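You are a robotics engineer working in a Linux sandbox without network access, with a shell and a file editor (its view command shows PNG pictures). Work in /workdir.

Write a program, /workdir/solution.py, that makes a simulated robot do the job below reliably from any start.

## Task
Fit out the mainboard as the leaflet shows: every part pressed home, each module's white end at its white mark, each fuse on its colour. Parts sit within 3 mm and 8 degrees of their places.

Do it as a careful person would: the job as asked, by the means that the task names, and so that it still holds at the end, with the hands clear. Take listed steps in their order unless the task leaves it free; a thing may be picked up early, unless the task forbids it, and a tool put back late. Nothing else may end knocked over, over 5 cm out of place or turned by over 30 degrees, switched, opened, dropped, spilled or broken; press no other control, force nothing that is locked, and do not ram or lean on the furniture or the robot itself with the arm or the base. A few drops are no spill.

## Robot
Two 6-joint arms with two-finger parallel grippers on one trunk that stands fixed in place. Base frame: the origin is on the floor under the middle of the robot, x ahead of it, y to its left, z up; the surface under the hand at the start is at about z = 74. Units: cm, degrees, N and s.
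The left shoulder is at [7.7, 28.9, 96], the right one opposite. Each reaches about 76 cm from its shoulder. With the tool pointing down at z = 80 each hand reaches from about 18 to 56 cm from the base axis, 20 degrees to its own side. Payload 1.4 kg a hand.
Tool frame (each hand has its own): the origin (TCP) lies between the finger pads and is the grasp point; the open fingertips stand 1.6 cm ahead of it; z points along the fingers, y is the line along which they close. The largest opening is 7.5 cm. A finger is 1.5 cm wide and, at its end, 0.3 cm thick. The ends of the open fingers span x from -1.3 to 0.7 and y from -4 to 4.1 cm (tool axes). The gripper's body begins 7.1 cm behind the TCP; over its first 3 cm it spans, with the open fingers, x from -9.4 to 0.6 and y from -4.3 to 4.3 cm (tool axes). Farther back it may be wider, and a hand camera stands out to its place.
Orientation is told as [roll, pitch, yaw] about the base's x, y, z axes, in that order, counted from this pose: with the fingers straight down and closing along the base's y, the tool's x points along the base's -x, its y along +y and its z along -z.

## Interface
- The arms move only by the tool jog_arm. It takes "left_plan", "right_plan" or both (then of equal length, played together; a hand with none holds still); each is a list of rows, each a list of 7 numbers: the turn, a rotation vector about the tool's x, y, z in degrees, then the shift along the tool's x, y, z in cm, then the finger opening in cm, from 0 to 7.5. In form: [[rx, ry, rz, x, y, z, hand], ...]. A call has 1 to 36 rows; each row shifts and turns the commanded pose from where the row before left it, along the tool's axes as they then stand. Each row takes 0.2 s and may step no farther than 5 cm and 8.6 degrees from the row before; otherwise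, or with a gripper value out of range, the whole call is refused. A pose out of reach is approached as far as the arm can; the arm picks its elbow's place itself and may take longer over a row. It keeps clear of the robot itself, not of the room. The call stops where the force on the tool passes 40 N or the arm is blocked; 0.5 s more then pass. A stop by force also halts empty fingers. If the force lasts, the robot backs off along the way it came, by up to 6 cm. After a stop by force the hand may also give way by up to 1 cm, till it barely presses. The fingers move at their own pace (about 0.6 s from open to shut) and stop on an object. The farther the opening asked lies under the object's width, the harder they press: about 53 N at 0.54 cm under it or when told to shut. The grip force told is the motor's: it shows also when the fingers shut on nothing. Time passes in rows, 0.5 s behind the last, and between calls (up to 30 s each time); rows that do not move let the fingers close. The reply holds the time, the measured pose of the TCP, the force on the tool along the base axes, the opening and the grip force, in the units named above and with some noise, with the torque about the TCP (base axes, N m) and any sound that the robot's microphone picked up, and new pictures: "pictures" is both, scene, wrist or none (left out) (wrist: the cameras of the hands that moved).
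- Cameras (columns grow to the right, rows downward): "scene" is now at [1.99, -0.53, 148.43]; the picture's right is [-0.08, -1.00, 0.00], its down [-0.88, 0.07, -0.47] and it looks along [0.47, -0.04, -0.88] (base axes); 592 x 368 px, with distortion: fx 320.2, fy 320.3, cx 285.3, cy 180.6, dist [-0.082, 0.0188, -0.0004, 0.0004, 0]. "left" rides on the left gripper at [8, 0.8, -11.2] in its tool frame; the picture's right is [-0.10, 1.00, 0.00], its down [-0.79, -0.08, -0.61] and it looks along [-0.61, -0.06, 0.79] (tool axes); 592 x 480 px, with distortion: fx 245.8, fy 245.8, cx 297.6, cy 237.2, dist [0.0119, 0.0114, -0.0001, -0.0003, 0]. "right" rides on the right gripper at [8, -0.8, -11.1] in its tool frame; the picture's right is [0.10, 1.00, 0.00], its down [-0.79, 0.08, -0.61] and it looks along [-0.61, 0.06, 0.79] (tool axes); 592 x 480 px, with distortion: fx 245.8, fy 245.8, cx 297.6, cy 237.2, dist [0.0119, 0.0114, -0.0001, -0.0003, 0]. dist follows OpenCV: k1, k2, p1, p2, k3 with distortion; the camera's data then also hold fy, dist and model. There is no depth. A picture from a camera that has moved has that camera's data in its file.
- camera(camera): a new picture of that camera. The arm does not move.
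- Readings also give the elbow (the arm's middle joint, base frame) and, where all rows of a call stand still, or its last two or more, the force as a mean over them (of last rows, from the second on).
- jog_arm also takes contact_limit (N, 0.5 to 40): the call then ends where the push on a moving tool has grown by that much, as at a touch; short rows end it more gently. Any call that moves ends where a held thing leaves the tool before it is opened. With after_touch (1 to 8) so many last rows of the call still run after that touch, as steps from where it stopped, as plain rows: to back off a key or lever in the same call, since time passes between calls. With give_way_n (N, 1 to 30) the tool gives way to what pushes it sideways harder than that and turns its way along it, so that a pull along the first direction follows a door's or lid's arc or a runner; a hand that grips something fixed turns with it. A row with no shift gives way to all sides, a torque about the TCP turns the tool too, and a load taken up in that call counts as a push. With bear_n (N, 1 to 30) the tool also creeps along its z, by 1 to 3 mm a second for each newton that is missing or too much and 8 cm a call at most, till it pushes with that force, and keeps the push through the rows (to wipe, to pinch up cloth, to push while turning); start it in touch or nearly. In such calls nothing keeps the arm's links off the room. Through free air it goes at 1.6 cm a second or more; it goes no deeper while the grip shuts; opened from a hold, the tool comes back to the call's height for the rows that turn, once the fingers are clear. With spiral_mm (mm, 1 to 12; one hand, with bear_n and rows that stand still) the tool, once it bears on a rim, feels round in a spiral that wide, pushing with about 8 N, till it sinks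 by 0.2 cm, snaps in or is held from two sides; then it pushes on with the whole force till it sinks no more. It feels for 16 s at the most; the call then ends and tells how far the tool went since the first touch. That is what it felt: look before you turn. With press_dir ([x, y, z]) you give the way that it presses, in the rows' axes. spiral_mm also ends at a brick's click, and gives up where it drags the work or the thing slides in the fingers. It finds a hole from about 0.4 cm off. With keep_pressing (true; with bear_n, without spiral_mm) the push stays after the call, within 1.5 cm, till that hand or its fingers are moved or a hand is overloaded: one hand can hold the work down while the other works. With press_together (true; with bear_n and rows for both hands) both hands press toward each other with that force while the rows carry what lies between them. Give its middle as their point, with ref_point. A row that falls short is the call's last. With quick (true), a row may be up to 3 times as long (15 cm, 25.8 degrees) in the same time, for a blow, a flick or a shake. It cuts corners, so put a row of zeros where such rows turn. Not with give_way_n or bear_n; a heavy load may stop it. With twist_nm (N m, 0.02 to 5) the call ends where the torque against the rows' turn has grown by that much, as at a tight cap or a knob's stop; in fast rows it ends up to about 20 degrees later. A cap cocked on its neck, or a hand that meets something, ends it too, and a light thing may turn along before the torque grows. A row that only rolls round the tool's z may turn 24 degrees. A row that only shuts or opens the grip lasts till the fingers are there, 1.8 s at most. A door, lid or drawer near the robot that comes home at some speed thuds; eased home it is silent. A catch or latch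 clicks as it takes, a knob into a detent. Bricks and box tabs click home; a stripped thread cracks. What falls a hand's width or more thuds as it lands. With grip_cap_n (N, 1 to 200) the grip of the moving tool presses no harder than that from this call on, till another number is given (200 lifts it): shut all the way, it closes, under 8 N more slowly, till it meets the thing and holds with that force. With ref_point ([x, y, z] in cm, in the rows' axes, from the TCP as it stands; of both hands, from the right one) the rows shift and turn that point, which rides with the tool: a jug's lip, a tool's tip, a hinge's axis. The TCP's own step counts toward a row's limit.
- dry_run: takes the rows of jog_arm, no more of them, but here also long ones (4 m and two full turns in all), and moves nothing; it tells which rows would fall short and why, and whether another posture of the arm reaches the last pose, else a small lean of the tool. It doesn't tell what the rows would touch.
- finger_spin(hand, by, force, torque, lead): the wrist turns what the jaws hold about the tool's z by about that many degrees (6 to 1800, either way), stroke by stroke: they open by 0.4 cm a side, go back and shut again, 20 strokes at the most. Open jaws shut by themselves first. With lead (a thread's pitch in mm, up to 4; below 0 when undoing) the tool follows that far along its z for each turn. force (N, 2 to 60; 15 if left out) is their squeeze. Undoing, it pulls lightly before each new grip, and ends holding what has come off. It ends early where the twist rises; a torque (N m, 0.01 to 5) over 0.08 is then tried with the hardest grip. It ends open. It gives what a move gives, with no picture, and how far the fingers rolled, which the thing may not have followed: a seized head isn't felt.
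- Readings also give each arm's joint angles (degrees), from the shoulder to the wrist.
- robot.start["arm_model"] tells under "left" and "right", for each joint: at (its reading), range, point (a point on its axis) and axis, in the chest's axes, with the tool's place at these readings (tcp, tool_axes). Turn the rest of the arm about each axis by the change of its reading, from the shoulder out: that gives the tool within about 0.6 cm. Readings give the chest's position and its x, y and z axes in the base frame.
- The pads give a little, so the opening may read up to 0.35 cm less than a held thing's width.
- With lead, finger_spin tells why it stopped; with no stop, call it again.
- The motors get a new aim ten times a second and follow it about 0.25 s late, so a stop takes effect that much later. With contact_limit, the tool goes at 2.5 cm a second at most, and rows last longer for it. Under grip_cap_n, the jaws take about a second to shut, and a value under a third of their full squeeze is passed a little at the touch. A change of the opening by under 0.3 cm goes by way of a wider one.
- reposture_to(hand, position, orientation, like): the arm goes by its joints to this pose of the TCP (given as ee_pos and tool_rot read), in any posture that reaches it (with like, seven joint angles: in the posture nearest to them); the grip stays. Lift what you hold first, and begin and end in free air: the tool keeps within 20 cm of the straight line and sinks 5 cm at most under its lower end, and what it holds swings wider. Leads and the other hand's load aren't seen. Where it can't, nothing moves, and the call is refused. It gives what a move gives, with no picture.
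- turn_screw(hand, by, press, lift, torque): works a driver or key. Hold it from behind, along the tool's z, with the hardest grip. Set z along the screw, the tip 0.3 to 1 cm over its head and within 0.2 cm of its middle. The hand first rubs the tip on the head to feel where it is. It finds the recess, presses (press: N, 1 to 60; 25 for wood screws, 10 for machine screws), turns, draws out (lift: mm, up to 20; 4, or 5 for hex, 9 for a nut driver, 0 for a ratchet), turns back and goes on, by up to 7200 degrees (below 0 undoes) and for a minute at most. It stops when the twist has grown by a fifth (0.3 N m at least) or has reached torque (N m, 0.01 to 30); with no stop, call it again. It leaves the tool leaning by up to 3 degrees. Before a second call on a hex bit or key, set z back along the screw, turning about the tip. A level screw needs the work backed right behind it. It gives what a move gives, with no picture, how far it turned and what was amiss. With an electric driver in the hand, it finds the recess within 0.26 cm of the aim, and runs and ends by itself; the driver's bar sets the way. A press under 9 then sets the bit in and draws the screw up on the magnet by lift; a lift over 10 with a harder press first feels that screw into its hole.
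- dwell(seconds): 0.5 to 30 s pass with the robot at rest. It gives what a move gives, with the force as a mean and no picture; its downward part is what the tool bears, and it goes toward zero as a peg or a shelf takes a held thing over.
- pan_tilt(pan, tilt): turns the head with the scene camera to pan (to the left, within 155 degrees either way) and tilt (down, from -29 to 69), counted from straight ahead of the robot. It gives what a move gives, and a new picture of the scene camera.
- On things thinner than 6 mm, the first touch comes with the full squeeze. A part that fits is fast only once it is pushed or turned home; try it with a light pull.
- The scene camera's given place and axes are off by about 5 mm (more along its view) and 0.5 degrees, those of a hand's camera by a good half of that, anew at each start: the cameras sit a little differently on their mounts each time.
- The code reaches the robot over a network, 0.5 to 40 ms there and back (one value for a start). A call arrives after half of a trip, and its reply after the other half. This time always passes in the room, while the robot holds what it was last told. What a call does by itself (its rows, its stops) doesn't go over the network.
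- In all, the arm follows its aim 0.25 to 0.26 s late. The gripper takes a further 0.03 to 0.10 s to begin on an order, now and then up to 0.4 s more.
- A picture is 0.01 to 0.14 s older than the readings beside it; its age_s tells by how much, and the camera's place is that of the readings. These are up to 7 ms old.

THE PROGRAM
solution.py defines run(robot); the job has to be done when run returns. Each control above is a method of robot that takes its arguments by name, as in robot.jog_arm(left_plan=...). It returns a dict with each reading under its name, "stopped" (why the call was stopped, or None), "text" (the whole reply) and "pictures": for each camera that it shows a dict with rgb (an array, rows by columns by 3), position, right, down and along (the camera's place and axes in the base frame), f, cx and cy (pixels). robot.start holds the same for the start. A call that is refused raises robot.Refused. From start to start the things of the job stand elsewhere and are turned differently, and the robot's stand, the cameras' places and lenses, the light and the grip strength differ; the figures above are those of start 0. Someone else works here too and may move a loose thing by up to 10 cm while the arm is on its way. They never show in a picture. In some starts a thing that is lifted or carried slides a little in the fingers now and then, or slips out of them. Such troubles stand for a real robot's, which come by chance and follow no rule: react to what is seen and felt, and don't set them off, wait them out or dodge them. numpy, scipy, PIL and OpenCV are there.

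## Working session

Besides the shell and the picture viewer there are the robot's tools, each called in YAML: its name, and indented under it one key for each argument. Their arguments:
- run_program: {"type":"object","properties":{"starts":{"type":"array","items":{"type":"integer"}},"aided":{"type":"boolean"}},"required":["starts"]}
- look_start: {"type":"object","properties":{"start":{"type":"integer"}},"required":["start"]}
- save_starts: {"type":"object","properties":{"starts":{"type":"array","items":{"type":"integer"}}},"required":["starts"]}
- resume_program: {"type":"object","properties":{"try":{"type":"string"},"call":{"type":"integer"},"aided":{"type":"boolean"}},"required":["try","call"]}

Start 0 reads:
time: 0.0
left_ee_pos: [31.46, 10.99, 96.24]
left_tool_rot: [-0.3, 0.0, -0.2]
left_ft_force: [0.1, -0.5, -0.2]
left_moment: [0.02, 0.02, 0.03]
left_finger_gap: 7.5
left_finger_force: 0.0
left_joint angles: [32.4, 17.9, 0.0, 87.8, 74.1, 89.7, 32.2]
left_elbow: [14.41, 24.82, 120.9]
right_ee_pos: [35.44, -17.87, 96.16]
right_tool_rot: [0.7, -0.7, 0.0]
right_ft_force: [0.6, 0.6, 0.2]
right_moment: [0.0, -0.03, 0.01]
right_finger_gap: 7.49
right_finger_force: 0.1
right_joint angles: [19.5, 18.4, 0.0, 87.1, 73.5, 89.6, 19.6]
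right_elbow: [15.73, -26.35, 120.84]
chest position: [-0.02, 0.0, 95.98]
chest axes: [[1.0, 0.0, 0.0], [0.0, 1.0, 0.0], [0.0, 0.0, 1.0]]
head pan, tilt: [-4.6, 61.9]
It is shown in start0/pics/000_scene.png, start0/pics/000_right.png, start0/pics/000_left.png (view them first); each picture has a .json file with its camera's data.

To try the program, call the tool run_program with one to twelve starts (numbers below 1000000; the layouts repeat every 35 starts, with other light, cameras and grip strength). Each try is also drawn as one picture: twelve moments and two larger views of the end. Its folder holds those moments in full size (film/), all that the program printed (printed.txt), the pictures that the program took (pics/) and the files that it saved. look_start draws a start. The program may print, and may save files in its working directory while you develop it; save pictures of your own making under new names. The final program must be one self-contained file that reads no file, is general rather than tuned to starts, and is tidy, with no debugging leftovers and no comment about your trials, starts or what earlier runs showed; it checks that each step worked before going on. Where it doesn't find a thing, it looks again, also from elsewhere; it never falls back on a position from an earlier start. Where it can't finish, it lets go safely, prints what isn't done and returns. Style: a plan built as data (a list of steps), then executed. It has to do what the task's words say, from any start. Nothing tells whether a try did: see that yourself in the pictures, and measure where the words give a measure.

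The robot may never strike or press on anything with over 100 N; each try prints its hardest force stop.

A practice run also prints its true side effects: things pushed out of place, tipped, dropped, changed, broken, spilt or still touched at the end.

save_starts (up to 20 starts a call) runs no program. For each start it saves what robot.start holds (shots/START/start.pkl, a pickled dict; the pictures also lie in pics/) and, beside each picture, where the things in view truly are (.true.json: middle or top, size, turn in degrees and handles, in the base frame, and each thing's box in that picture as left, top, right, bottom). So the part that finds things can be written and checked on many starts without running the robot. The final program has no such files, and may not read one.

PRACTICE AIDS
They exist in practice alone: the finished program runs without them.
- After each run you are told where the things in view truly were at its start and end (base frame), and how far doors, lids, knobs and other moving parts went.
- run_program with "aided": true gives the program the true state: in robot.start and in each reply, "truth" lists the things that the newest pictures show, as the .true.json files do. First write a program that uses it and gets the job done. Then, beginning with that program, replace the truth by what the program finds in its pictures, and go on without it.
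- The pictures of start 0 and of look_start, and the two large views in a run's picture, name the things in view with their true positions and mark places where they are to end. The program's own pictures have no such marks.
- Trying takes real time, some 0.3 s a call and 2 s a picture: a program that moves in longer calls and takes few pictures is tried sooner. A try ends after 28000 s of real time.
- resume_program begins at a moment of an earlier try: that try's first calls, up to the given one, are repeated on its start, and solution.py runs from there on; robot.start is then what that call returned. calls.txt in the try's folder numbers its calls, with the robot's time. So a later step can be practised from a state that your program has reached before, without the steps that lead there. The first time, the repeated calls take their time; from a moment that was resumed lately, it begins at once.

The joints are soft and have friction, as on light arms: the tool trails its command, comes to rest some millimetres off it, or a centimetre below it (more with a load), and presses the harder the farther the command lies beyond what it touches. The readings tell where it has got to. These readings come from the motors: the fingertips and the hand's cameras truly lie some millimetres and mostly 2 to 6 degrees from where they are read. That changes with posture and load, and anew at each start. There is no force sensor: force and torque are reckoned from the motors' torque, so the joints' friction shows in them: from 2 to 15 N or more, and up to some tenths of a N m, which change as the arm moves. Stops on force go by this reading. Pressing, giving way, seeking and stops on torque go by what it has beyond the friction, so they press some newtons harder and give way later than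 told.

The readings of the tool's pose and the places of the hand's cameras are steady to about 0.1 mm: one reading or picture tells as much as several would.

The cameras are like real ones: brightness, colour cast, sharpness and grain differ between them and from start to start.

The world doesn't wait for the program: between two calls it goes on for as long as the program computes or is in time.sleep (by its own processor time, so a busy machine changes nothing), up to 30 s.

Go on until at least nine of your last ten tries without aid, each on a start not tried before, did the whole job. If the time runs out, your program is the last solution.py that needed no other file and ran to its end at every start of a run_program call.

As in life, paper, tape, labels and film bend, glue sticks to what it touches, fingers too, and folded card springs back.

```bash
cd /workdir; ls -laR . | head -50; cat start0/pics/*.json; nproc; free -g; python3 -V; pip list 2>/dev/null | head -50
```

```text
.:
total 16
drwxr-xr-x  4 agent agent 4096 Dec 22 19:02 .
drwxr-xr-x 22 root  root  4096 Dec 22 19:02 ..
drwxr-xr-x  2 agent agent 4096 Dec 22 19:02 pics
drwxr-xr-x  3 agent agent 4096 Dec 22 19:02 start0

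./pics:
total 8
drwxr-xr-x 2 agent agent 4096 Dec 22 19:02 .
drwxr-xr-x 4 agent agent 4096 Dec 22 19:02 ..

./start0:
total 12
drwxr-xr-x 3 agent agent 4096 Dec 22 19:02 .
drwxr-xr-x 4 agent agent 4096 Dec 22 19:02 ..
drwxr-xr-x 2 agent agent 4096 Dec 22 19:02 pics

./start0/pics:
total 1080
drwxr-xr-x 2 agent agent   4096 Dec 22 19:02 .
drwxr-xr-x 3 agent agent   4096 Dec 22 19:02 ..
-rw-r--r-- 1 agent agent    277 Jan  1  1970 000_left.json
-rw-r--r-- 1 agent agent 370501 Jan  1  1970 000_left.png
-rw-r--r-- 1 agent agent    275 Jan  1  1970 000_right.json
-rw-r--r-- 1 agent agent 391877 Jan  1  1970 000_right.png
-rw-r--r-- 1 agent agent    274 Jan  1  1970 000_scene.json
-rw-r--r-- 1 agent agent 318804 Jan  1  1970 000_scene.png
{"position": [23.55, 11.89, 107.35], "right": [0.1009, 0.9949, -0.0051], "down": [0.7881, -0.0767, 0.6108], "along": [0.6072, -0.0656, -0.7917], "f": 245.8, "cx": 297.6, "cy": 237.2, "fy": 245.8, "dist": [0.0119, 0.0114, -0.0001, -0.0003, 0], "model": "radial", "age_s": 0.018}{"position": [27.28, -18.84, 107.1], "right": [-0.0972, 0.9952, 0.0118], "down": [0.7802, 0.0688, 0.6217], "along": [0.6179, 0.0696, -0.7832], "f": 245.8, "cx": 297.6, "cy": 237.2, "fy": 245.8, "dist": [0.0119, 0.0114, -0.0001, -0.0003, 0], "model": "radial", "age_s": 0.028}{"position": [1.99, -0.53, 148.43], "right": [-0.0796, -0.9968, 0.0], "down": [-0.8791, 0.0702, -0.4713], "along": [0.4699, -0.0375, -0.8819], "f": 320.2, "cx": 285.3, "cy": 180.6, "fy": 320.3, "dist": [-0.082, 0.0188, -0.0004, 0.0004, 0], "model": "radial", "age_s": 0.019}2
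               total        used        free      shared  buff/cache   available
Mem:               3           0           3           0           0           3
Swap:              0           0           0
Python 3.13.15
```

View /workdir/start0/pics/000_scene.png

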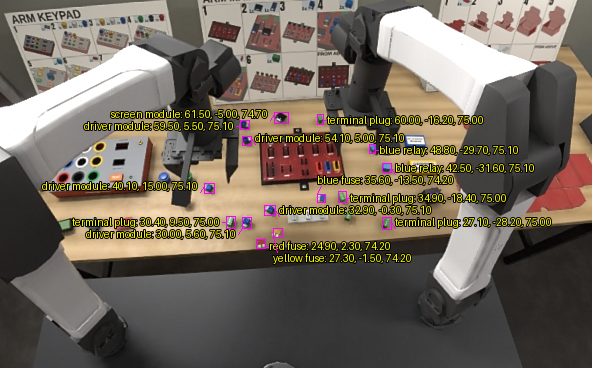

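View /workdir/start0/pics/000_right.png

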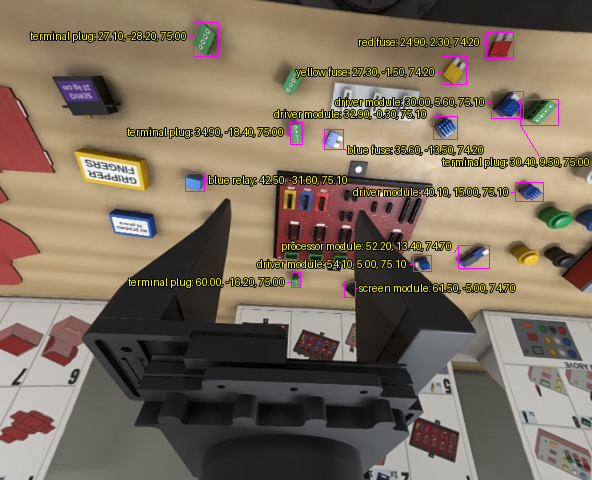

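View /workdir/start0/pics/000_left.png

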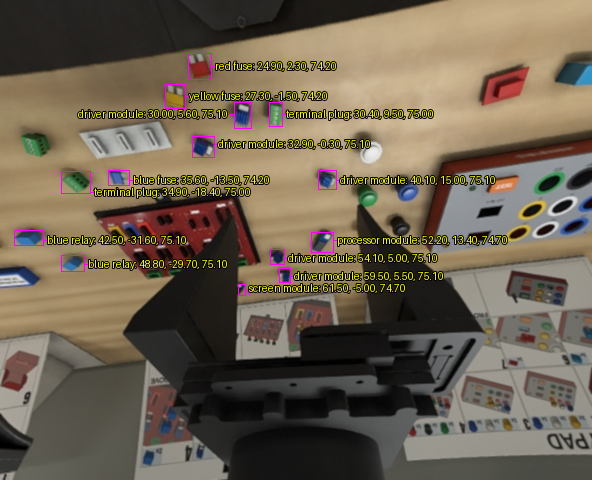

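save_starts:
  starts: [0,1,2,3,4,5,6,7,8,9,10,11,12,13,14,15,16,17,18,19]

```text
shots/0: start.pkl, pics/000_scene.true.json, pics/000_right.true.json, pics/000_left.true.json
shots/1: start.pkl, pics/000_scene.true.json, pics/000_right.true.json, pics/000_left.true.json
shots/2: start.pkl, pics/000_scene.true.json, pics/000_right.true.json, pics/000_left.true.json
shots/3: start.pkl, pics/000_scene.true.json, pics/000_right.true.json, pics/000_left.true.json
shots/4: start.pkl, pics/000_scene.true.json, pics/000_right.true.json, pics/000_left.true.json
shots/5: start.pkl, pics/000_scene.true.json, pics/000_right.true.json, pics/000_left.true.json
shots/6: start.pkl, pics/000_scene.true.json, pics/000_right.true.json, pics/000_left.true.json
shots/7: start.pkl, pics/000_scene.true.json, pics/000_right.true.json, pics/000_left.true.json
shots/8: start.pkl, pics/000_scene.true.json, pics/000_right.true.json, pics/000_left.true.json
shots/9: start.pkl, pics/000_scene.true.json, pics/000_right.true.json, pics/000_left.true.json
shots/10: start.pkl, pics/000_scene.true.json, pics/000_right.true.json, pics/000_left.true.json
shots/11: start.pkl, pics/000_scene.true.json, pics/000_right.true.json, pics/000_left.true.json
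shots/12: start.pkl, pics/000_scene.true.json, pics/000_right.true.json, pics/000_left.true.json
shots/13: start.pkl, pics/000_scene.true.json, pics/000_right.true.json, pics/000_left.true.json
shots/14: start.pkl, pics/000_scene.true.json, pics/000_right.true.json, pics/000_left.true.json
shots/15: start.pkl, pics/000_scene.true.json, pics/000_right.true.json, pics/000_left.true.json
shots/16: start.pkl, pics/000_scene.true.json, pics/000_right.true.json, pics/000_left.true.json
shots/17: start.pkl, pics/000_scene.true.json, pics/000_right.true.json, pics/000_left.true.json
shots/18: start.pkl, pics/000_scene.true.json, pics/000_right.true.json, pics/000_left.true.json
shots/19: start.pkl, pics/000_scene.true.json, pics/000_right.true.json, pics/000_left.true.json
```

```bash
cd /workdir; cat shots/0/pics/000_scene.true.json | head -c 5000; echo; python3 -c "
import pickle
d=pickle.load(open('shots/0/start.pkl','rb'))
for k,v in d.items():
    if k=='pictures':
        print(k,{a:list(b.keys()) for a,b in v.items()})
    else: print(k, repr(v)[:2500])
"; python3 -c "
import numpy, scipy, cv2, PIL; print(numpy.__version__, scipy.__version__, cv2.__version__, PIL.__version__)"; python3 -c "import matplotlib"; python3 -c "import torch"; python3 -c "import sklearn"; which gcc g++ cc
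```

```text
{"time_s": 0.0, "things": [{"name": "processor module", "centre": [52.2, 13.4, 74.7], "size": [1.8, 4.4, 1.4], "yaw": -124.0, "tilt": 0, "foot_top_z": [74.0, 75.4]}, {"name": "screen module", "centre": [61.5, -5.0, 74.7], "size": [2.8, 2.8, 1.4], "yaw": -133.0, "tilt": 0, "foot_top_z": [74.0, 75.4], "box": [274, 112, 288, 123]}, {"name": "driver module", "centre": [30.0, 5.6, 75.1], "size": [1.5, 2.1, 2.3], "yaw": -116.0, "tilt": 0, "foot_top_z": [74.0, 76.3], "box": [242, 217, 251, 228]}, {"name": "driver module", "centre": [32.9, -0.3, 75.1], "size": [1.5, 2.1, 2.3], "yaw": 141.0, "tilt": 0, "foot_top_z": [74.0, 76.3], "box": [264, 205, 275, 215]}, {"name": "driver module", "centre": [54.1, 5.0, 75.1], "size": [1.5, 2.1, 2.3], "yaw": 29.0, "tilt": 0, "foot_top_z": [74.0, 76.3], "box": [242, 136, 251, 145]}, {"name": "driver module", "centre": [40.1, 15.0, 75.1], "size": [1.5, 2.1, 2.3], "yaw": 148.0, "tilt": 0, "foot_top_z": [74.0, 76.3], "box": [204, 183, 214, 193]}, {"name": "driver module", "centre": [59.5, 5.5, 75.1], "size": [1.5, 2.1, 2.3], "yaw": -15.0, "tilt": 0, "foot_top_z": [74.0, 76.3], "box": [240, 120, 249, 129]}, {"name": "blue relay", "centre": [48.8, -29.7, 75.1], "size": [1.9, 1.5, 2.2], "yaw": 111.0, "tilt": 0, "foot_top_z": [74.0, 76.1], "box": [369, 144, 375, 153]}, {"name": "blue relay", "centre": [42.5, -31.6, 75.1], "size": [1.9, 1.5, 2.2], "yaw": -102.0, "tilt": 0, "foot_top_z": [74.0, 76.1], "box": [382, 163, 391, 172]}, {"name": "red fuse", "centre": [24.9, 2.3, 74.2], "size": [0.6, 1.9, 1.9], "yaw": 3.0, "tilt": 87, "foot_top_z": [73.9, 74.6], "box": [256, 239, 265, 248]}, {"name": "blue fuse", "centre": [35.6, -13.5, 74.2], "size": [0.6, 1.9, 1.9], "yaw": -106.0, "tilt": 87, "foot_top_z": [73.9, 74.6], "box": [317, 194, 325, 202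]}, {"name": "yellow fuse", "centre": [27.3, -1.5, 74.2], "size": [0.6, 1.9, 1.9], "yaw": -25.0, "tilt": 87, "foot_top_z": [73.9, 74.6], "box": [273, 228, 282, 237]}, {"name": "terminal plug", "centre": [30.4, 9.5, 75.0], "size": [2.1, 1.3, 2.0], "yaw": -19.0, "tilt": 0, "foot_top_z": [74.0, 76.0], "box": [226, 216, 235, 228]}, {"name": "terminal plug", "centre": [27.1, -28.2, 75.0], "size": [2.1, 1.3, 2.0], "yaw": -34.0, "tilt": 0, "foot_top_z": [74.0, 76.0], "box": [382, 217, 391, 229]}, {"name": "terminal plug", "centre": [34.9, -18.4, 75.0], "size": [2.1, 1.3, 2.0], "yaw": 13.0, "tilt": 0, "foot_top_z": [74.0, 76.0], "box": [338, 191, 346, 202]}, {"name": "terminal plug", "centre": [60.0, -16.2, 75.0], "size": [2.1, 1.3, 2.0], "yaw": 12.0, "tilt": 0, "foot_top_z": [74.0, 76.0], "box": [317, 114, 323, 124]}]}
stopped None
text 'time: 0.0\nleft_ee_pos: [31.46, 10.99, 96.24]\nleft_tool_rot: [-0.3, 0.0, -0.2]\nleft_ft_force: [0.1, -0.5, -0.2]\nleft_moment: [0.02, 0.02, 0.03]\nleft_finger_gap: 7.5\nleft_finger_force: 0.0\nleft_joint angles: [32.4, 17.9, 0.0, 87.8, 74.1, 89.7, 32.2]\nleft_elbow: [14.41, 24.82, 120.9]\nright_ee_pos: [35.44, -17.87, 96.16]\nright_tool_rot: [0.7, -0.7, 0.0]\nright_ft_force: [0.6, 0.6, 0.2]\nright_moment: [0.0, -0.03, 0.01]\nright_finger_gap: 7.49\nright_finger_force: 0.1\nright_joint angles: [19.5, 18.4, 0.0, 87.1, 73.5, 89.6, 19.6]\nright_elbow: [15.73, -26.35, 120.84]\nchest position: [-0.02, 0.0, 95.98]\nchest axes: [[1.0, 0.0, 0.0], [0.0, 1.0, 0.0], [0.0, 0.0, 1.0]]\nhead pan, tilt: [-4.6, 61.9]'
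time 0.0
left_ee_pos [31.46, 10.99, 96.24]
left_tool_rot [-0.3, 0.0, -0.2]
left_ft_force [0.1, -0.5, -0.2]
left_moment [0.02, 0.02, 0.03]
left_finger_gap 7.5
left_finger_force 0.0
left_joint angles [32.4, 17.9, 0.0, 87.8, 74.1, 89.7, 32.2]
left_elbow [14.41, 24.82, 120.9]
right_ee_pos [35.44, -17.87, 96.16]
right_tool_rot [0.7, -0.7, 0.0]
right_ft_force [0.6, 0.6, 0.2]
right_moment [0.0, -0.03, 0.01]
right_finger_gap 7.49
right_finger_force 0.1
right_joint angles [19.5, 18.4, 0.0, 87.1, 73.5, 89.6, 19.6]
right_elbow [15.73, -26.35, 120.84]
chest position [-0.02, 0.0, 95.98]
chest axes [[1.0, 0.0, 0.0], [0.0, 1.0, 0.0], [0.0, 0.0, 1.0]]
head pan, tilt [-4.6, 61.9]
pictures {'scene': ['position', 'right', 'down', 'along', 'f', 'cx', 'cy', 'fy', 'dist', 'model', 'age_s', 'rgb'], 'right': ['position', 'right', 'down', 'along', 'f', 'cx', 'cy', 'fy', 'dist', 'model', 'age_s', 'rgb'], 'left': ['position', 'right', 'down', 'along', 'f', 'cx', 'cy', 'fy', 'dist', 'model', 'age_s', 'rgb']}
arm_model {'left': {'at': [32.39, 17.94, 0.0, 87.79, 74.13, 89.71, 32.19], 'range': [[-148.0, 173.0], [-88.0, 118.0], [0.0, 0.0], [2.0, 175.0], [-88.0, 88.0], [2.0, 178.0], [-118.0, 118.0]], 'point': [[6.0, 30.0, -4.09], [7.69, 28.93, 0.0], [7.69, 28.93, 0.0], [14.55, 24.57, 25.12], [35.84, 11.07, 24.25], [39.19, 8.94, 16.86], [35.86, 11.04, 13.32]], 'axis': [[0.0, 0.0, -1.0], [0.5357, 0.8444, 0.0], [0.0, 0.0, 0.0], [0.5357, 0.8444, 0.0], [0.5357, 0.8444, 0.0], [0.8444, -0.5357, 0.0026], [0.0006, 0.0057, 1.0]], 'slides': [False, False, False, False, False, False, False], 'tcp': [31.45, 10.98, 0.23], 'tool_axes': [[-1.0, 0.0036, 0.0005], [0.0036, 1.0, -0.0057], [-0.0006, -0.0057, -1.0]]}, 'right': {'at': [19.52, 18.45, 0.0, 87.14, 73.5, 89.58, 19.57], 'range': [[-148.0, 173.0], [-88.0, 118.0], [0.0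, 0.0], [2.0, 175.0], [-88.0, 88.0], [2.0, 178.0], [-118.0, 118.0]], 'point': [[6.0, -30.0, -4.09], [7.88, -29.33, 0.0], [7.88, -29.33, 0.0], [15.76, -26.54, 25.04], [39.52, -18.11, 24.24], [43.35, -16.75, 16.9], [39.67, -18.03, 13.31]], 'axis': [[0.0, 0.0, 1.0], [-0.3342, 0.9425, 0.0], [0.0, 0.0, 0.0], [-0.3342, 0.9425, 0.0], [-0.3342, 0.9425, 0.0], [-0.9424, -0.3342, -0.0159], [0.0126, 0.0122, -0.9998]], 'slides': [False, False, False, False, False, False, False], 'tcp': [35.44, -17.87, 0.16], 'tool_axes': [[-0.9999, 0.0008, -0.0126], [0.0006, 0.9999, 0.0122], [0.0126, 0.0122, -0.9998]]}}
2.3.5 1.16.1 4.12.0 12.3.0Traceback (most recent call last):
  File "<string>", line 1, in <module>
    import matplotlib
ModuleNotFoundError: No module named 'matplotlib'
Traceback (most recent call last):
  File "<string>", line 1, in <module>
    import torch
ModuleNotFoundError: No module named 'torch'
Traceback (most recent call last):
  File "<string>", line 1, in <module>
    import sklearn
ModuleNotFoundError: No module named 'sklearn'
which: no gcc in (/usr/local/sbin:/usr/local/bin:/usr/sbin:/usr/bin:/sbin:/bin)
which: no g++ in (/usr/local/sbin:/usr/local/bin:/usr/sbin:/usr/bin:/sbin:/bin)
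which: no cc in (/usr/local/sbin:/usr/local/bin:/usr/sbin:/usr/bin:/sbin:/bin)
```

```bash
cd /workdir; mkdir -p v; ls shots/0/pics; python3 -c "
import pickle,cv2,numpy as np
ims=[]
for s in range(6):
    d=pickle.load(open(f'shots/{s}/start.pkl','rb'))
    ims.append(d['pictures']['scene']['rgb'][:,:,::-1])
cv2.imwrite('v/a.png',np.vstack([np.hstack(ims[0:3]),np.hstack(ims[3:6])]))
d=pickle.load(open(f'shots/0/start.pkl','rb'))
im=d['pictures']['right']['rgb'][:,:,::-1]
cv2.imwrite('v/b.png',cv2.resize(im[20:300,160:580],None,fx=3,fy=3,interpolation=cv2.INTER_CUBIC))
"
```

```text
000_left.json
000_left.png
000_left.true.json
000_right.json
000_right.png
000_right.true.json
000_scene.json
000_scene.png
000_scene.true.json
```

View /workdir/v/a.png

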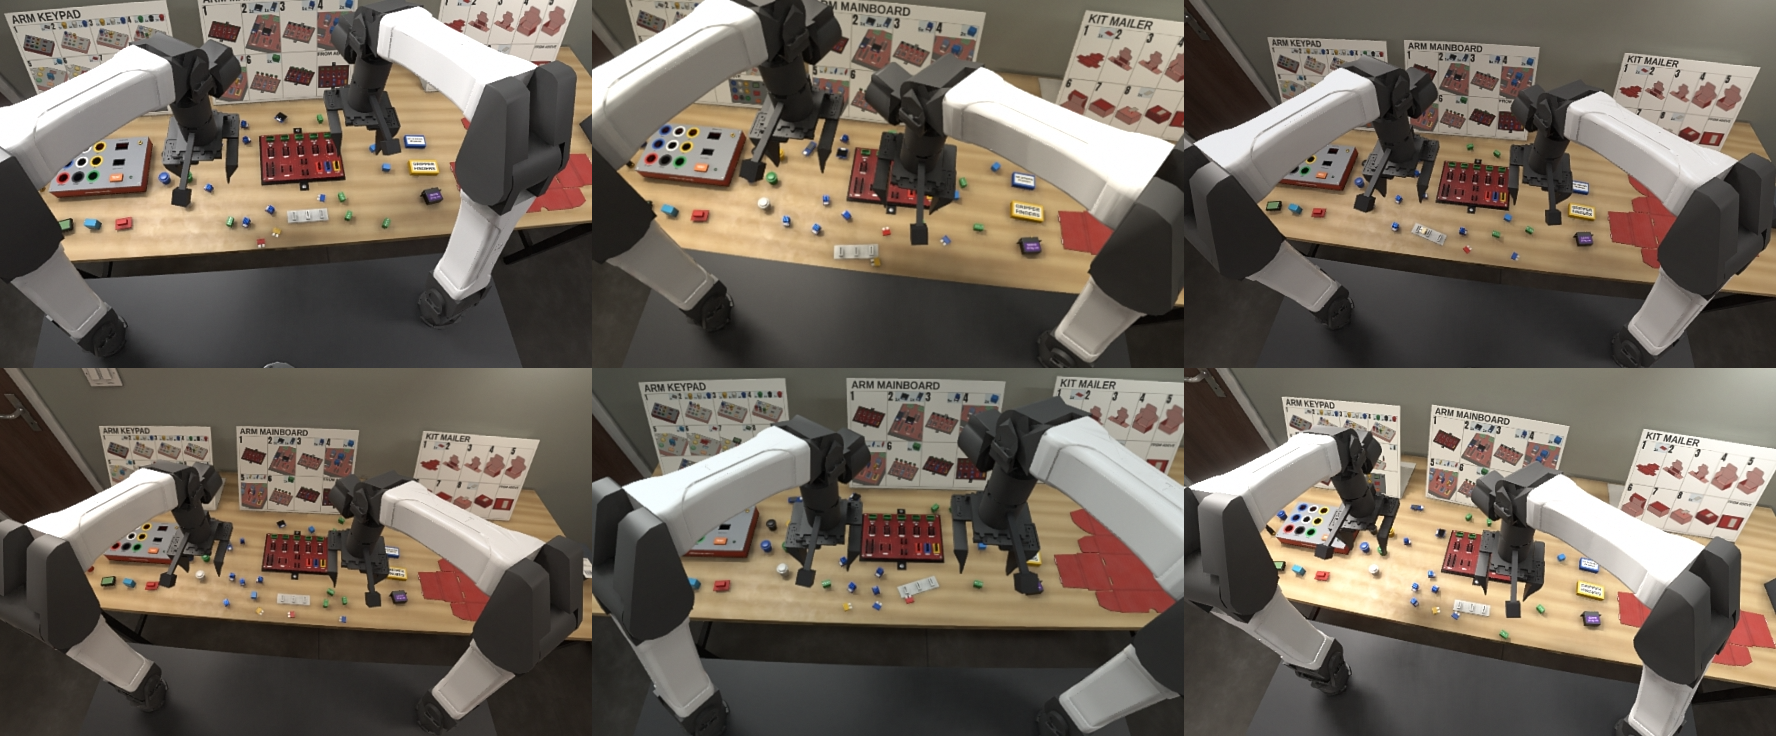

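View /workdir/v/b.png

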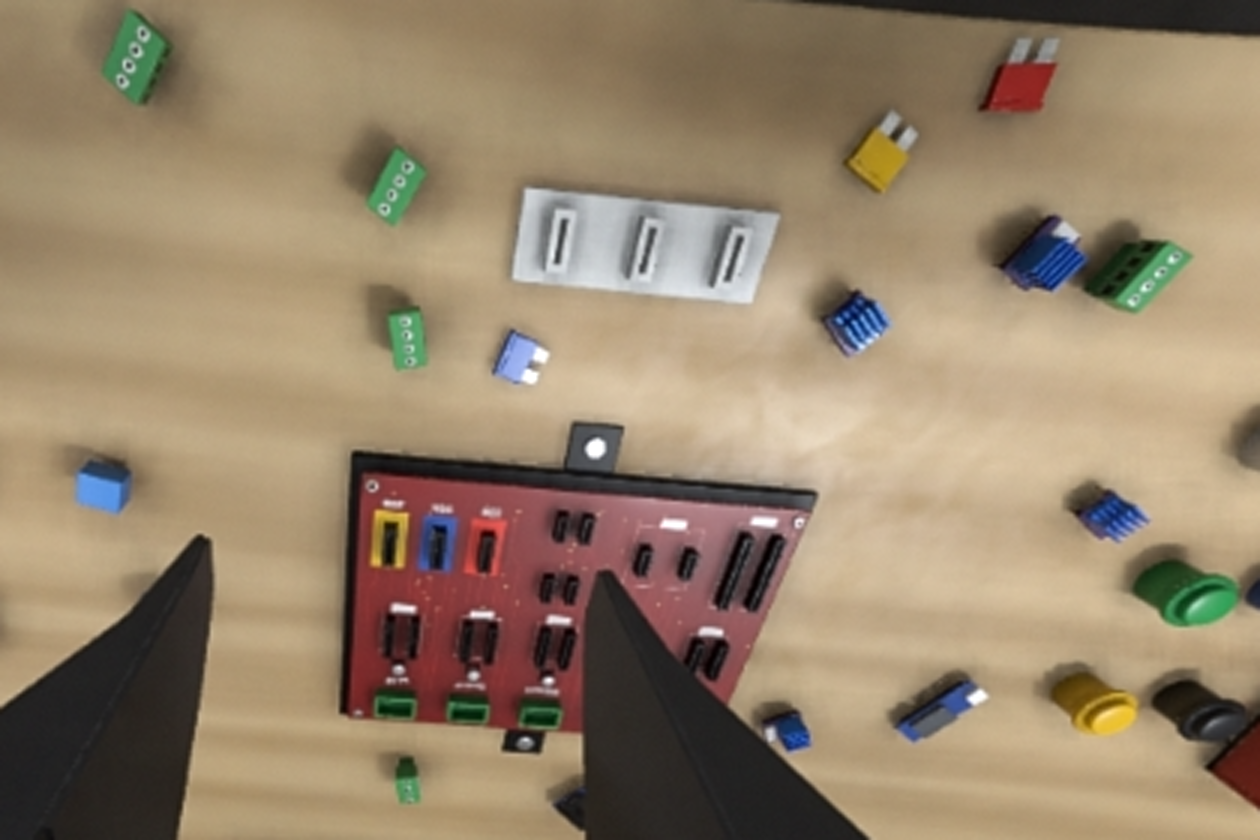

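look_start:
  start: 4

```text
time: 0.0
left_ee_pos: [31.71, 10.38, 96.24]
left_tool_rot: [-0.5, -0.1, -0.2]
left_ft_force: [0.8, 0.3, -0.1]
left_moment: [0.01, -0.03, 0.0]
left_finger_gap: 7.51
left_finger_force: 0.0
left_joint angles: [32.9, 18.9, 0.0, 86.4, 74.3, 89.6, 32.8]
left_elbow: [14.86, 24.15, 121.22]
right_ee_pos: [28.97, -16.56, 101.43]
right_tool_rot: [0.5, -0.1, 0.0]
right_ft_force: [0.5, -1.3, -0.3]
right_moment: [0.02, 0.02, 0.0]
right_finger_gap: 7.51
right_finger_force: 0.1
right_joint angles: [26.0, 7.4, 0.0, 88.9, 83.4, 89.6, 25.9]
right_elbow: [10.66, -27.41, 122.2]
chest position: [-0.0, -0.01, 95.99]
chest axes: [[1.0, 0.0, 0.0], [0.0, 1.0, 0.0], [0.0, 0.0, 1.0]]
head pan, tilt: [1.6, 58.0]
pictures: runs/002_start4/pics/000_scene.png, runs/002_start4/pics/000_right.png, runs/002_start4/pics/000_left.png
```

save_starts:
  starts: [20,21,22,23,24,25,26,27,28,29,30,31,32,33,34,35]

```text
shots/20: start.pkl, pics/000_scene.true.json, pics/000_right.true.json, pics/000_left.true.json
shots/21: start.pkl, pics/000_scene.true.json, pics/000_right.true.json, pics/000_left.true.json
shots/22: start.pkl, pics/000_scene.true.json, pics/000_right.true.json, pics/000_left.true.json
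shots/23: start.pkl, pics/000_scene.true.json, pics/000_right.true.json, pics/000_left.true.json
shots/24: start.pkl, pics/000_scene.true.json, pics/000_right.true.json, pics/000_left.true.json
shots/25: start.pkl, pics/000_scene.true.json, pics/000_right.true.json, pics/000_left.true.json
shots/26: start.pkl, pics/000_scene.true.json, pics/000_right.true.json, pics/000_left.true.json
shots/27: start.pkl, pics/000_scene.true.json, pics/000_right.true.json, pics/000_left.true.json
shots/28: start.pkl, pics/000_scene.true.json, pics/000_right.true.json, pics/000_left.true.json
shots/29: start.pkl, pics/000_scene.true.json, pics/000_right.true.json, pics/000_left.true.json
shots/30: start.pkl, pics/000_scene.true.json, pics/000_right.true.json, pics/000_left.true.json
shots/31: start.pkl, pics/000_scene.true.json, pics/000_right.true.json, pics/000_left.true.json
shots/32: start.pkl, pics/000_scene.true.json, pics/000_right.true.json, pics/000_left.true.json
shots/33: start.pkl, pics/000_scene.true.json, pics/000_right.true.json, pics/000_left.true.json
shots/34: start.pkl, pics/000_scene.true.json, pics/000_right.true.json, pics/000_left.true.json
shots/35: start.pkl, pics/000_scene.true.json, pics/000_right.true.json, pics/000_left.true.json
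```

```bash
cd /workdir; cat > an1.py <<'E'
import json,glob,collections,pickle,numpy as np,cv2
keys=set()
img=np.full((900,1500,3),255,np.uint8)
col={'processor module':(0,0,0),'screen module':(128,0,128),'driver module':(255,0,0),'blue relay':(255,200,0),'red fuse':(0,0,255),'blue fuse':(0,0,255),'yellow fuse':(0,0,255),'terminal plug':(0,160,0)}
for s in range(36):
    T={}
    for c in ['scene','left','right']:
        j=json.load(open(f'shots/{s}/pics/000_{c}.true.json'))
        keys|=set(j.keys())
        for t in j['things']:
            keys|=set(t.keys())
            T[(t['name'],tuple(t['centre']))]=t
    cnt=collections.Counter(k[0] for k in T)
    d=pickle.load(open(f'shots/{s}/start.pkl','rb'))
    p=d['pictures']
    print(s,len(T),[k for k in cnt if k not in col],[ (t['name'][:3],t['tilt']) for t in T.values() if t['tilt']!=0 and t['tilt']!=87], min(t['foot_top_z'][0] for t in T.values()), p['scene']['f'],p['left']['f'],p['right']['f'],p['scene']['rgb'].shape,p['left']['rgb'].shape,p['left']['dist'][:2])
    for (n,c),t in T.items():
        cv2.circle(img,(int(750-c[1]*15),int(1100-c[0]*15)),4,col.get(n,(0,255,255)),-1)
for x in range(20,70,10): cv2.line(img,(0,1100-x*15),(1500,1100-x*15),(200,200,200)); cv2.putText(img,str(x),(0,1100-x*15),0,.5,(0,0,0))
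for y in range(-40,50,10): cv2.line(img,(750-y*15,0),(750-y*15,900),(200,200,200)); cv2.putText(img,str(y),(750-y*15,20),0,.5,(0,0,0))
print(keys)
cv2.imwrite('v/a.png',img)
E
python3 an1.py
```

```text
0 16 [] [] 73.9 320.2 245.8 245.8 (368, 592, 3) (480, 592, 3) [0.0119 0.0114]
1 16 [] [('yel', 86)] 73.9 332.5 245.8 245.8 (368, 592, 3) (480, 592, 3) [0.0119 0.0114]
2 16 [] [] 73.9 278.0 245.8 245.8 (368, 592, 3) (480, 592, 3) [0.0119 0.0114]
3 16 [] [] 73.9 264.2 245.8 245.8 (368, 592, 3) (480, 592, 3) [0.0119 0.0114]
4 16 [] [('red', 96)] 73.9 330.1 245.8 245.8 (368, 592, 3) (480, 592, 3) [0.0119 0.0114]
5 16 [] [] 73.9 282.8 245.8 245.8 (368, 592, 3) (480, 592, 3) [0.0119 0.0114]
6 16 [] [] 73.9 270.5 245.8 245.8 (368, 592, 3) (480, 592, 3) [0.0119 0.0114]
7 16 [] [('red', 102)] 73.9 308.7 245.8 245.8 (368, 592, 3) (480, 592, 3) [0.0119 0.0114]
8 16 [] [] 73.9 300.1 245.8 245.8 (368, 592, 3) (480, 592, 3) [0.0119 0.0114]
9 16 [] [] 73.9 321.6 245.8 245.8 (368, 592, 3) (480, 592, 3) [0.0119 0.0114]
10 16 [] [('yel', 81)] 73.8 318.5 245.8 245.8 (368, 592, 3) (480, 592, 3) [0.0119 0.0114]
11 16 [] [] 73.9 335.5 245.8 245.8 (368, 592, 3) (480, 592, 3) [0.0119 0.0114]
12 16 [] [('yel', 111)] 73.9 322.1 245.8 245.8 (368, 592, 3) (480, 592, 3) [0.0119 0.0114]
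13 16 [] [('yel', 113)] 73.9 309.0 245.8 245.8 (368, 592, 3) (480, 592, 3) [0.0119 0.0114]
14 16 [] [] 73.9 279.2 245.8 245.8 (368, 592, 3) (480, 592, 3) [0.0119 0.0114]
15 16 [] [] 73.9 316.4 245.8 245.8 (368, 592, 3) (480, 592, 3) [0.0119 0.0114]
16 16 [] [] 73.9 282.7 245.8 245.8 (368, 592, 3) (480, 592, 3) [0.0119 0.0114]
17 16 [] [] 73.9 260.2 245.8 245.8 (368, 592, 3) (480, 592, 3) [0.0119 0.0114]
18 16 [] [('red', 98)] 73.9 266.2 245.8 245.8 (368, 592, 3) (480, 592, 3) [0.0119 0.0114]
19 16 [] [] 73.9 334.8 245.8 245.8 (368, 592, 3) (480, 592, 3) [0.0119 0.0114]
20 16 [] [('scr', 2), ('red', 107)] 73.9 287.9 245.8 245.8 (368, 592, 3) (480, 592, 3) [0.0119 0.0114]
21 16 [] [] 73.9 253.2 245.8 245.8 (368, 592, 3) (480, 592, 3) [0.0119 0.0114]
22 16 [] [('red', 81)] 73.8 347.0 245.8 245.8 (368, 592, 3) (480, 592, 3) [0.0119 0.0114]
23 16 [] [('blu', 98)] 73.9 301.3 245.8 245.8 (368, 592, 3) (480, 592, 3) [0.0119 0.0114]
24 16 [] [] 73.9 331.4 245.8 245.8 (368, 592, 3) (480, 592, 3) [0.0119 0.0114]
25 16 [] [] 73.9 328.9 245.8 245.8 (368, 592, 3) (480, 592, 3) [0.0119 0.0114]
26 16 [] [] 73.9 279.5 245.8 245.8 (368, 592, 3) (480, 592, 3) [0.0119 0.0114]
27 16 [] [('blu', 86)] 73.9 257.1 245.8 245.8 (368, 592, 3) (480, 592, 3) [0.0119 0.0114]
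28 16 [] [('yel', 113)] 73.9 300.1 245.8 245.8 (368, 592, 3) (480, 592, 3) [0.0119 0.0114]
29 16 [] [] 73.9 339.0 245.8 245.8 (368, 592, 3) (480, 592, 3) [0.0119 0.0114]
30 16 [] [] 73.9 297.7 245.8 245.8 (368, 592, 3) (480, 592, 3) [0.0119 0.0114]
31 16 [] [('yel', 111)] 73.9 268.8 245.8 245.8 (368, 592, 3) (480, 592, 3) [0.0119 0.0114]
32 16 [] [] 73.9 296.6 245.8 245.8 (368, 592, 3) (480, 592, 3) [0.0119 0.0114]
33 16 [] [] 73.9 284.9 245.8 245.8 (368, 592, 3) (480, 592, 3) [0.0119 0.0114]
34 16 [] [] 73.9 269.5 245.8 245.8 (368, 592, 3) (480, 592, 3) [0.0119 0.0114]
35 16 [] [] 73.9 300.0 245.8 245.8 (368, 592, 3) (480, 592, 3) [0.0119 0.0114]
{'things', 'name', 'tilt', 'size', 'time_s', 'box', 'yaw', 'foot_top_z', 'centre'}
```

View /workdir/v/a.png

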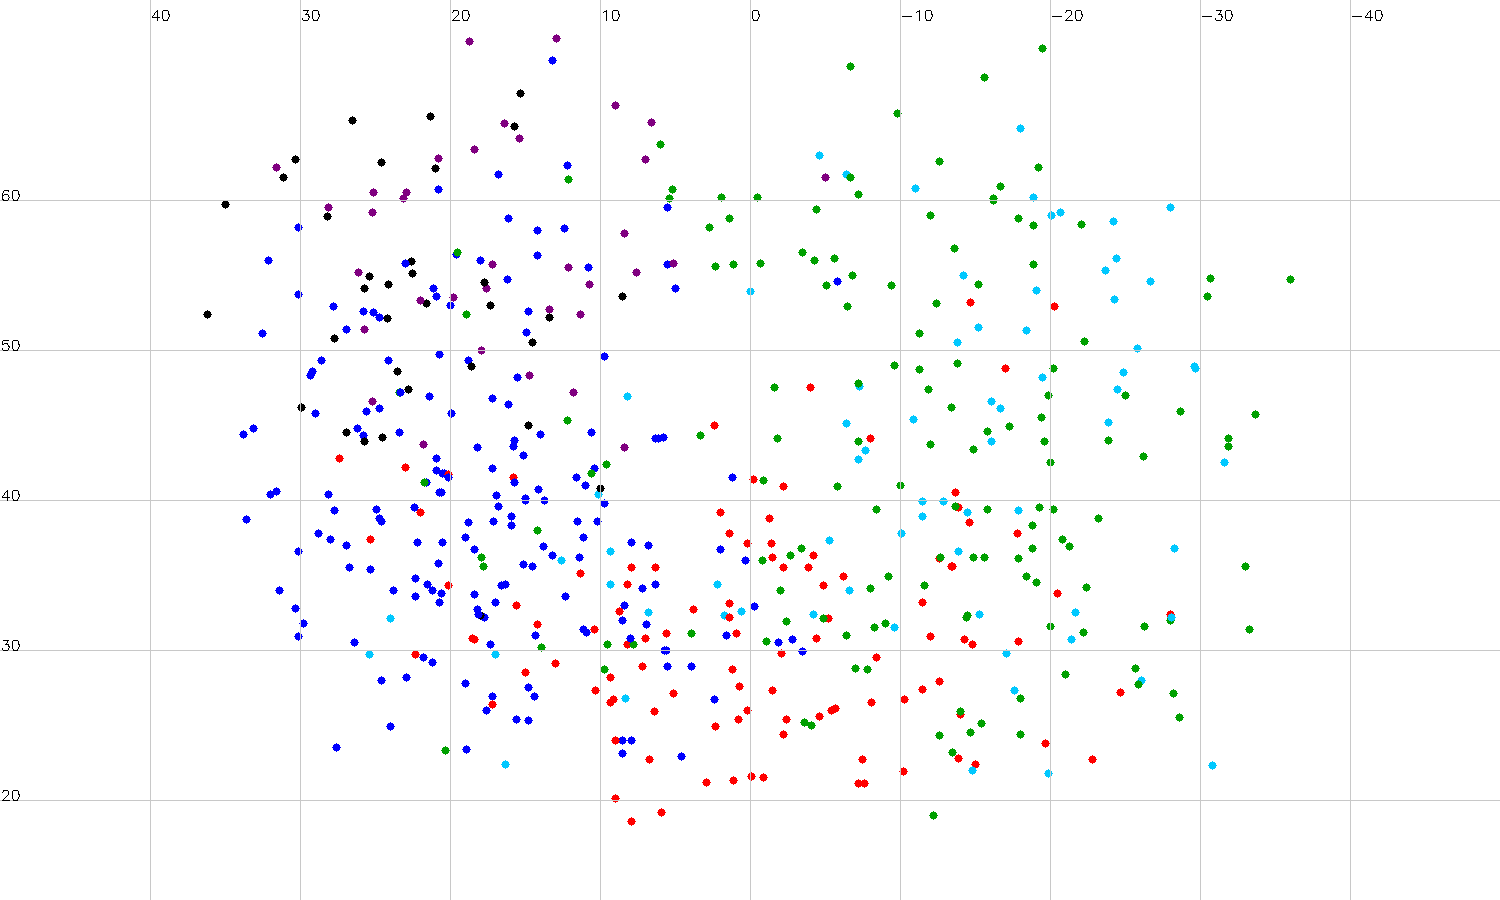

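```bash
cd /workdir; cat > solution.py <<'E'
import numpy as np, pickle, os, sys, time
from scipy.spatial.transform import Rotation as Rot
R0=np.diag([-1.,1,-1])
def rpy(a): return Rot.from_euler('xyz',a,degrees=True).as_matrix()@R0
LOG=[]
class A:
    def __init__(s,robot,h):
        s.r=robot; s.h=h; s.p=np.array(robot.start[h+'_ee_pos']); s.R=rpy(robot.start[h+'_tool_rot']); s.g=7.5
    def go(s,p,o,g=None,pic='none',hold=1,**k):
        p=np.array(p,float); R=rpy(o); g=s.g if g is None else g
        rv=Rot.from_matrix(s.R.T@R).as_rotvec(degrees=True)
        n=int(max(1,np.ceil(np.linalg.norm(p-s.p)/3),np.ceil(np.linalg.norm(rv)/8)))
        rows=[];Rc=s.R.copy()
        for i in range(n):
            rows.append([*(rv/n),*(Rc.T@(p-s.p)/n),g]); Rc=Rc@Rot.from_rotvec(rv/n,degrees=True).as_matrix()
        rows+=[[0,0,0,0,0,0,g]]*hold
        r=s.r.jog_arm(**{s.h+'_plan':[[float(x) for x in w] for w in rows]},pictures=pic,**k)
        s.p,s.R,s.g=p,R,g
        print(s.h,p,o,'->',r[s.h+'_ee_pos'],r[s.h+'_tool_rot'],r[s.h+'_joint angles'],r[s.h+'_ft_force'],r['stopped'],r['time'])
        LOG.append(r)
        return r
def run(robot):
    print(os.getcwd(),sys.path, os.path.exists('/workdir/an1.py'), [m for m in dir(robot) if m[0]!='_'])
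    L=A(robot,'left');Rr=A(robot,'right')
    r=L.go([25,38,100],[0,0,0]); print(r['text'])
    Rr.go([25,-38,100],[0,0,0],pic='scene')
    LOG.append(robot.pan_tilt(pan=0,tilt=45))
    Rr.go([42,-6,95],[0,0,0],pic='wrist')
    Rr.go([55,-6,95],[0,-30,0],pic='wrist')
    Rr.go([60,-6,100],[0,-10,0],pic='wrist')
    Rr.go([65,-6,90],[0,-10,0],pic='wrist')
    Rr.go([48,-7,88],[0,0,0],pic='wrist')
    Rr.go([48,-7,82],[0,0,0],pic='wrist')
    Rr.go([52,-7,82],[0,25,0],pic='wrist')
    pickle.dump(LOG,open('log.pkl','wb'))
E
```

```text
(no output)
```

run_program:
  starts: [0]

```text
start 0: the program ran to its end; ended at 18 s after 10 calls; force stops 0; side effects: none; picture: runs/004_start0/film.png
truly, at the start (base frame, cm): processor module middle [52.2, 13.4, 74.7], turned -124.0 degrees; screen module middle [61.5, -5.0, 74.7], turned -133.0 degrees; driver module middle [30.0, 5.6, 75.1], turned -116.0 degrees; driver module middle [32.9, -0.3, 75.1], turned 141.0 degrees; driver module middle [54.1, 5.0, 75.1], turned 29.0 degrees; driver module middle [40.1, 15.0, 75.1], turned 148.0 degrees; driver module middle [59.5, 5.5, 75.1], turned -15.0 degrees; blue relay middle [48.8, -29.7, 75.1], turned 111.0 degrees; blue relay middle [42.5, -31.6, 75.1], turned -102.0 degrees; red fuse middle [24.9, 2.3, 74.2], turned 3.0 degrees; blue fuse middle [35.6, -13.5, 74.2], turned -106.0 degrees; yellow fuse middle [27.3, -1.5, 74.2], turned -25.0 degrees; terminal plug middle [30.4, 9.5, 75.0], turned -19.0 degrees; terminal plug middle [27.1, -28.2, 75.0], turned -34.0 degrees; terminal plug middle [34.9, -18.4, 75.0], turned 13.0 degrees; terminal plug middle [60.0, -16.2, 75.0], turned 12.0 degrees
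truly, at the end (base frame, cm): processor module middle [52.2, 13.4, 74.7], turned -124.0 degrees; screen module middle [61.5, -5.0, 74.7], turned -133.0 degrees; driver module middle [30.0, 5.6, 75.1], turned -116.0 degrees; driver module middle [32.9, -0.3, 75.1], turned 141.0 degrees; driver module middle [54.1, 5.0, 75.1], turned 29.0 degrees; driver module middle [40.1, 15.0, 75.1], turned 148.0 degrees; driver module middle [59.5, 5.5, 75.1], turned -15.0 degrees; blue relay middle [48.8, -29.7, 75.1], turned 111.0 degrees; blue relay middle [42.5, -31.6, 75.1], turned -102.0 degrees; red fuse middle [24.9, 2.3, 74.2], turned 3.0 degrees; blue fuse middle [35.6, -13.5, 74.2], turned -106.0 degrees; yellow fuse middle [27.3, -1.5, 74.2], turned -25.0 degrees; terminal plug middle [30.4, 9.5, 75.0], turned -19.0 degrees; terminal plug middle [27.1, -28.2, 75.0], turned -34.0 degrees; terminal plug middle [34.9, -18.4, 75.0], turned 13.0 degrees; terminal plug middle [29.8, -19.3, 75.0], turned 151.0 degrees
left [ 25.  38. 100.] [0, 0, 0] -> [24.86, 38.13, 100.03] [0.6, 0.4, 0.2] [-18.8, -5.3, 0.0, 105.1, 80.4, 90.7, -18.6] [0.7, -1.1, -0.4] None 2.8
time: 2.8
left_ee_pos: [24.86, 38.13, 100.03]
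left_tool_rot: [0.6, 0.4, 0.2]
left_ft_force: [0.7, -1.1, -0.4]
left_moment: [0.08, -0.03, -0.01]
left_finger_gap: 7.5
left_finger_force: 0.1
left_joint angles: [-18.8, -5.3, 0.0, 105.1, 80.4, 90.7, -18.6]
left_elbow: [5.87, 29.99, 122.37]
right_ee_pos: [35.45, -17.87, 96.16]
right_tool_rot: [0.7, -0.7, -0.1]
right_ft_force: [0.3, -0.4, 0.0]
right_moment: [0.03, -0.01, -0.02]
right_finger_gap: 7.49
right_finger_force: 0.1
right_joint angles: [19.5, 18.4, 0.0, 87.1, 73.5, 89.6, 19.6]
right_elbow: [15.73, -26.35, 120.84]
left joints allow a turn about the tool's z of: [100.0, -150.0]
chest position: [-0.02, 0.0, 95.98]
chest axes: [[1.0, 0.0, 0.0], [0.0, 1.0, 0.0], [0.0, 0.0, 1.0]]
head pan, tilt: [-4.6, 61.9]
right [ 25. -38. 100.] [0, 0, 0] -> [25.04, -38.21, 99.96] [-0.2, -0.2, 0.0] [-19.2, -5.3, 0.0, 105.1, 79.9, 90.1, -19.2] [2.2, 0.0, 0.7] None 5.1
right [42. -6. 95.] [0, 0, 0] -> [43.03, -5.92, 94.9] [2.7, -3.8, -0.1] [30.0, 46.8, 0.0, 45.4, 83.1, 89.5, 30.0] [-7.8, -5.1, -5.3] None 9.5
right [55. -6. 95.] [0, -30, 0] -> [54.53, -6.91, 95.4] [0.7, -30.1, -0.3] [27.5, 47.3, 0.0, 45.8, 59.4, 102.9, 24.4] [-2.9, -1.1, -0.6] None 11.2
right [ 60.  -6. 100.] [0, -10, 0] -> [55.43, -6.87, 96.17] [0.7, -29.4, -0.4] [27.0, 53.7, 0.0, 32.2, 67.3, 102.4, 24.3] [-12.0, -5.2, -3.0] None 12.1
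right [65. -6. 90.] [0, -10, 0] -> [57.87, -6.95, 93.59] [0.8, -29.9, -0.6] [25.8, 63.8, 0.0, 18.9, 69.8, 102.1, 23.2] [-5.0, -2.7, -1.1] None 13.1
right [48. -7. 88.] [0, 0, 0] -> [41.74, -8.39, 84.98] [-1.3, -16.5, 0.2] [32.0, 32.6, 0.0, 91.8, 42.2, 99.7, 30.8] [6.1, 3.8, 0.8] None 15.0
right [48. -7. 82.] [0, 0, 0] -> [44.39, -7.63, 80.43] [0.6, -19.4, -0.5] [31.0, 39.2, 0.0, 92.5, 31.3, 99.5, 29.9] [-2.9, -1.2, 2.0] None 16.2
right [52. -7. 82.] [0, 25, 0] -> [49.95, -6.86, 81.51] [3.2, -1.4, 0.1] [24.8, 74.0, 0.0, 24.4, 79.0, 87.6, 24.7] [-10.7, -3.8, -1.5] None 17.7
```

```bash
cd /workdir; ls runs/004_start0 runs/004_start0/pics; cat runs/004_start0/calls.txt | cut -c1-200; cat > mont.py <<'E'
import sys,cv2,numpy as np
def mont(files,out,cols=3,scale=1,rot=False,crop=None):
    ims=[]
    for f in files:
        im=cv2.imread(f) if isinstance(f,str) else f
        if crop: im=im[crop[1]:crop[3],crop[0]:crop[2]]
        if rot: im=im[::-1,::-1]
        im=cv2.resize(im,None,fx=scale,fy=scale,interpolation=cv2.INTER_CUBIC if scale>=1 else cv2.INTER_AREA)
        if isinstance(f,str): cv2.putText(im,f.split('/')[-1][:-4],(3,14),0,.5,(0,255,255),1)
        ims.append(im)
    h=max(i.shape[0] for i in ims); w=max(i.shape[1] for i in ims)
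    cols=min(cols,len(ims)); rows=(len(ims)+cols-1)//cols
    M=np.zeros((rows*h,cols*w,3),np.uint8)
    for k,i in enumerate(ims): M[k//cols*h:k//cols*h+i.shape[0],k%cols*w:k%cols*w+i.shape[1]]=i
    cv2.imwrite(out,M)
if __name__=='__main__':
    import argparse
    p=argparse.ArgumentParser(); p.add_argument('f',nargs='+'); p.add_argument('-o',default='/workdir/v/a.png'); p.add_argument('-c',type=int,default=3); p.add_argument('-s',type=float,default=1); p.add_argument('-r',action='store_true'); p.add_argument('-x',type=int,nargs=4)
    a=p.parse_args(); mont(a.f,a.o,a.c,a.s,a.r,a.x)
E
python3 mont.py runs/004_start0/pics/00[4-9]_right.png -r
```

```text
runs/004_start0:
calls.txt
film
film.png
log.pkl
pics
printed.txt
solution.py

runs/004_start0/pics:
000_left.json
000_left.png
000_right.json
000_right.png
000_scene.json
000_scene.png
002_scene.json
002_scene.png
003_scene.json
003_scene.png
004_right.json
004_right.png
005_right.json
005_right.png
006_right.json
006_right.png
008_right.json
008_right.png
009_right.json
009_right.png
010_right.json
010_right.png
011_right.json
011_right.png
1 2.8 s jog_arm
2 5.1 s jog_arm
3 6.3 s pan_tilt
4 9.5 s jog_arm
5 11.2 s jog_arm
6 12.1 s jog_arm
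7 13.1 s jog_arm
8 15.0 s jog_arm
9 16.2 s jog_arm
10 17.7 s jog_arm
```

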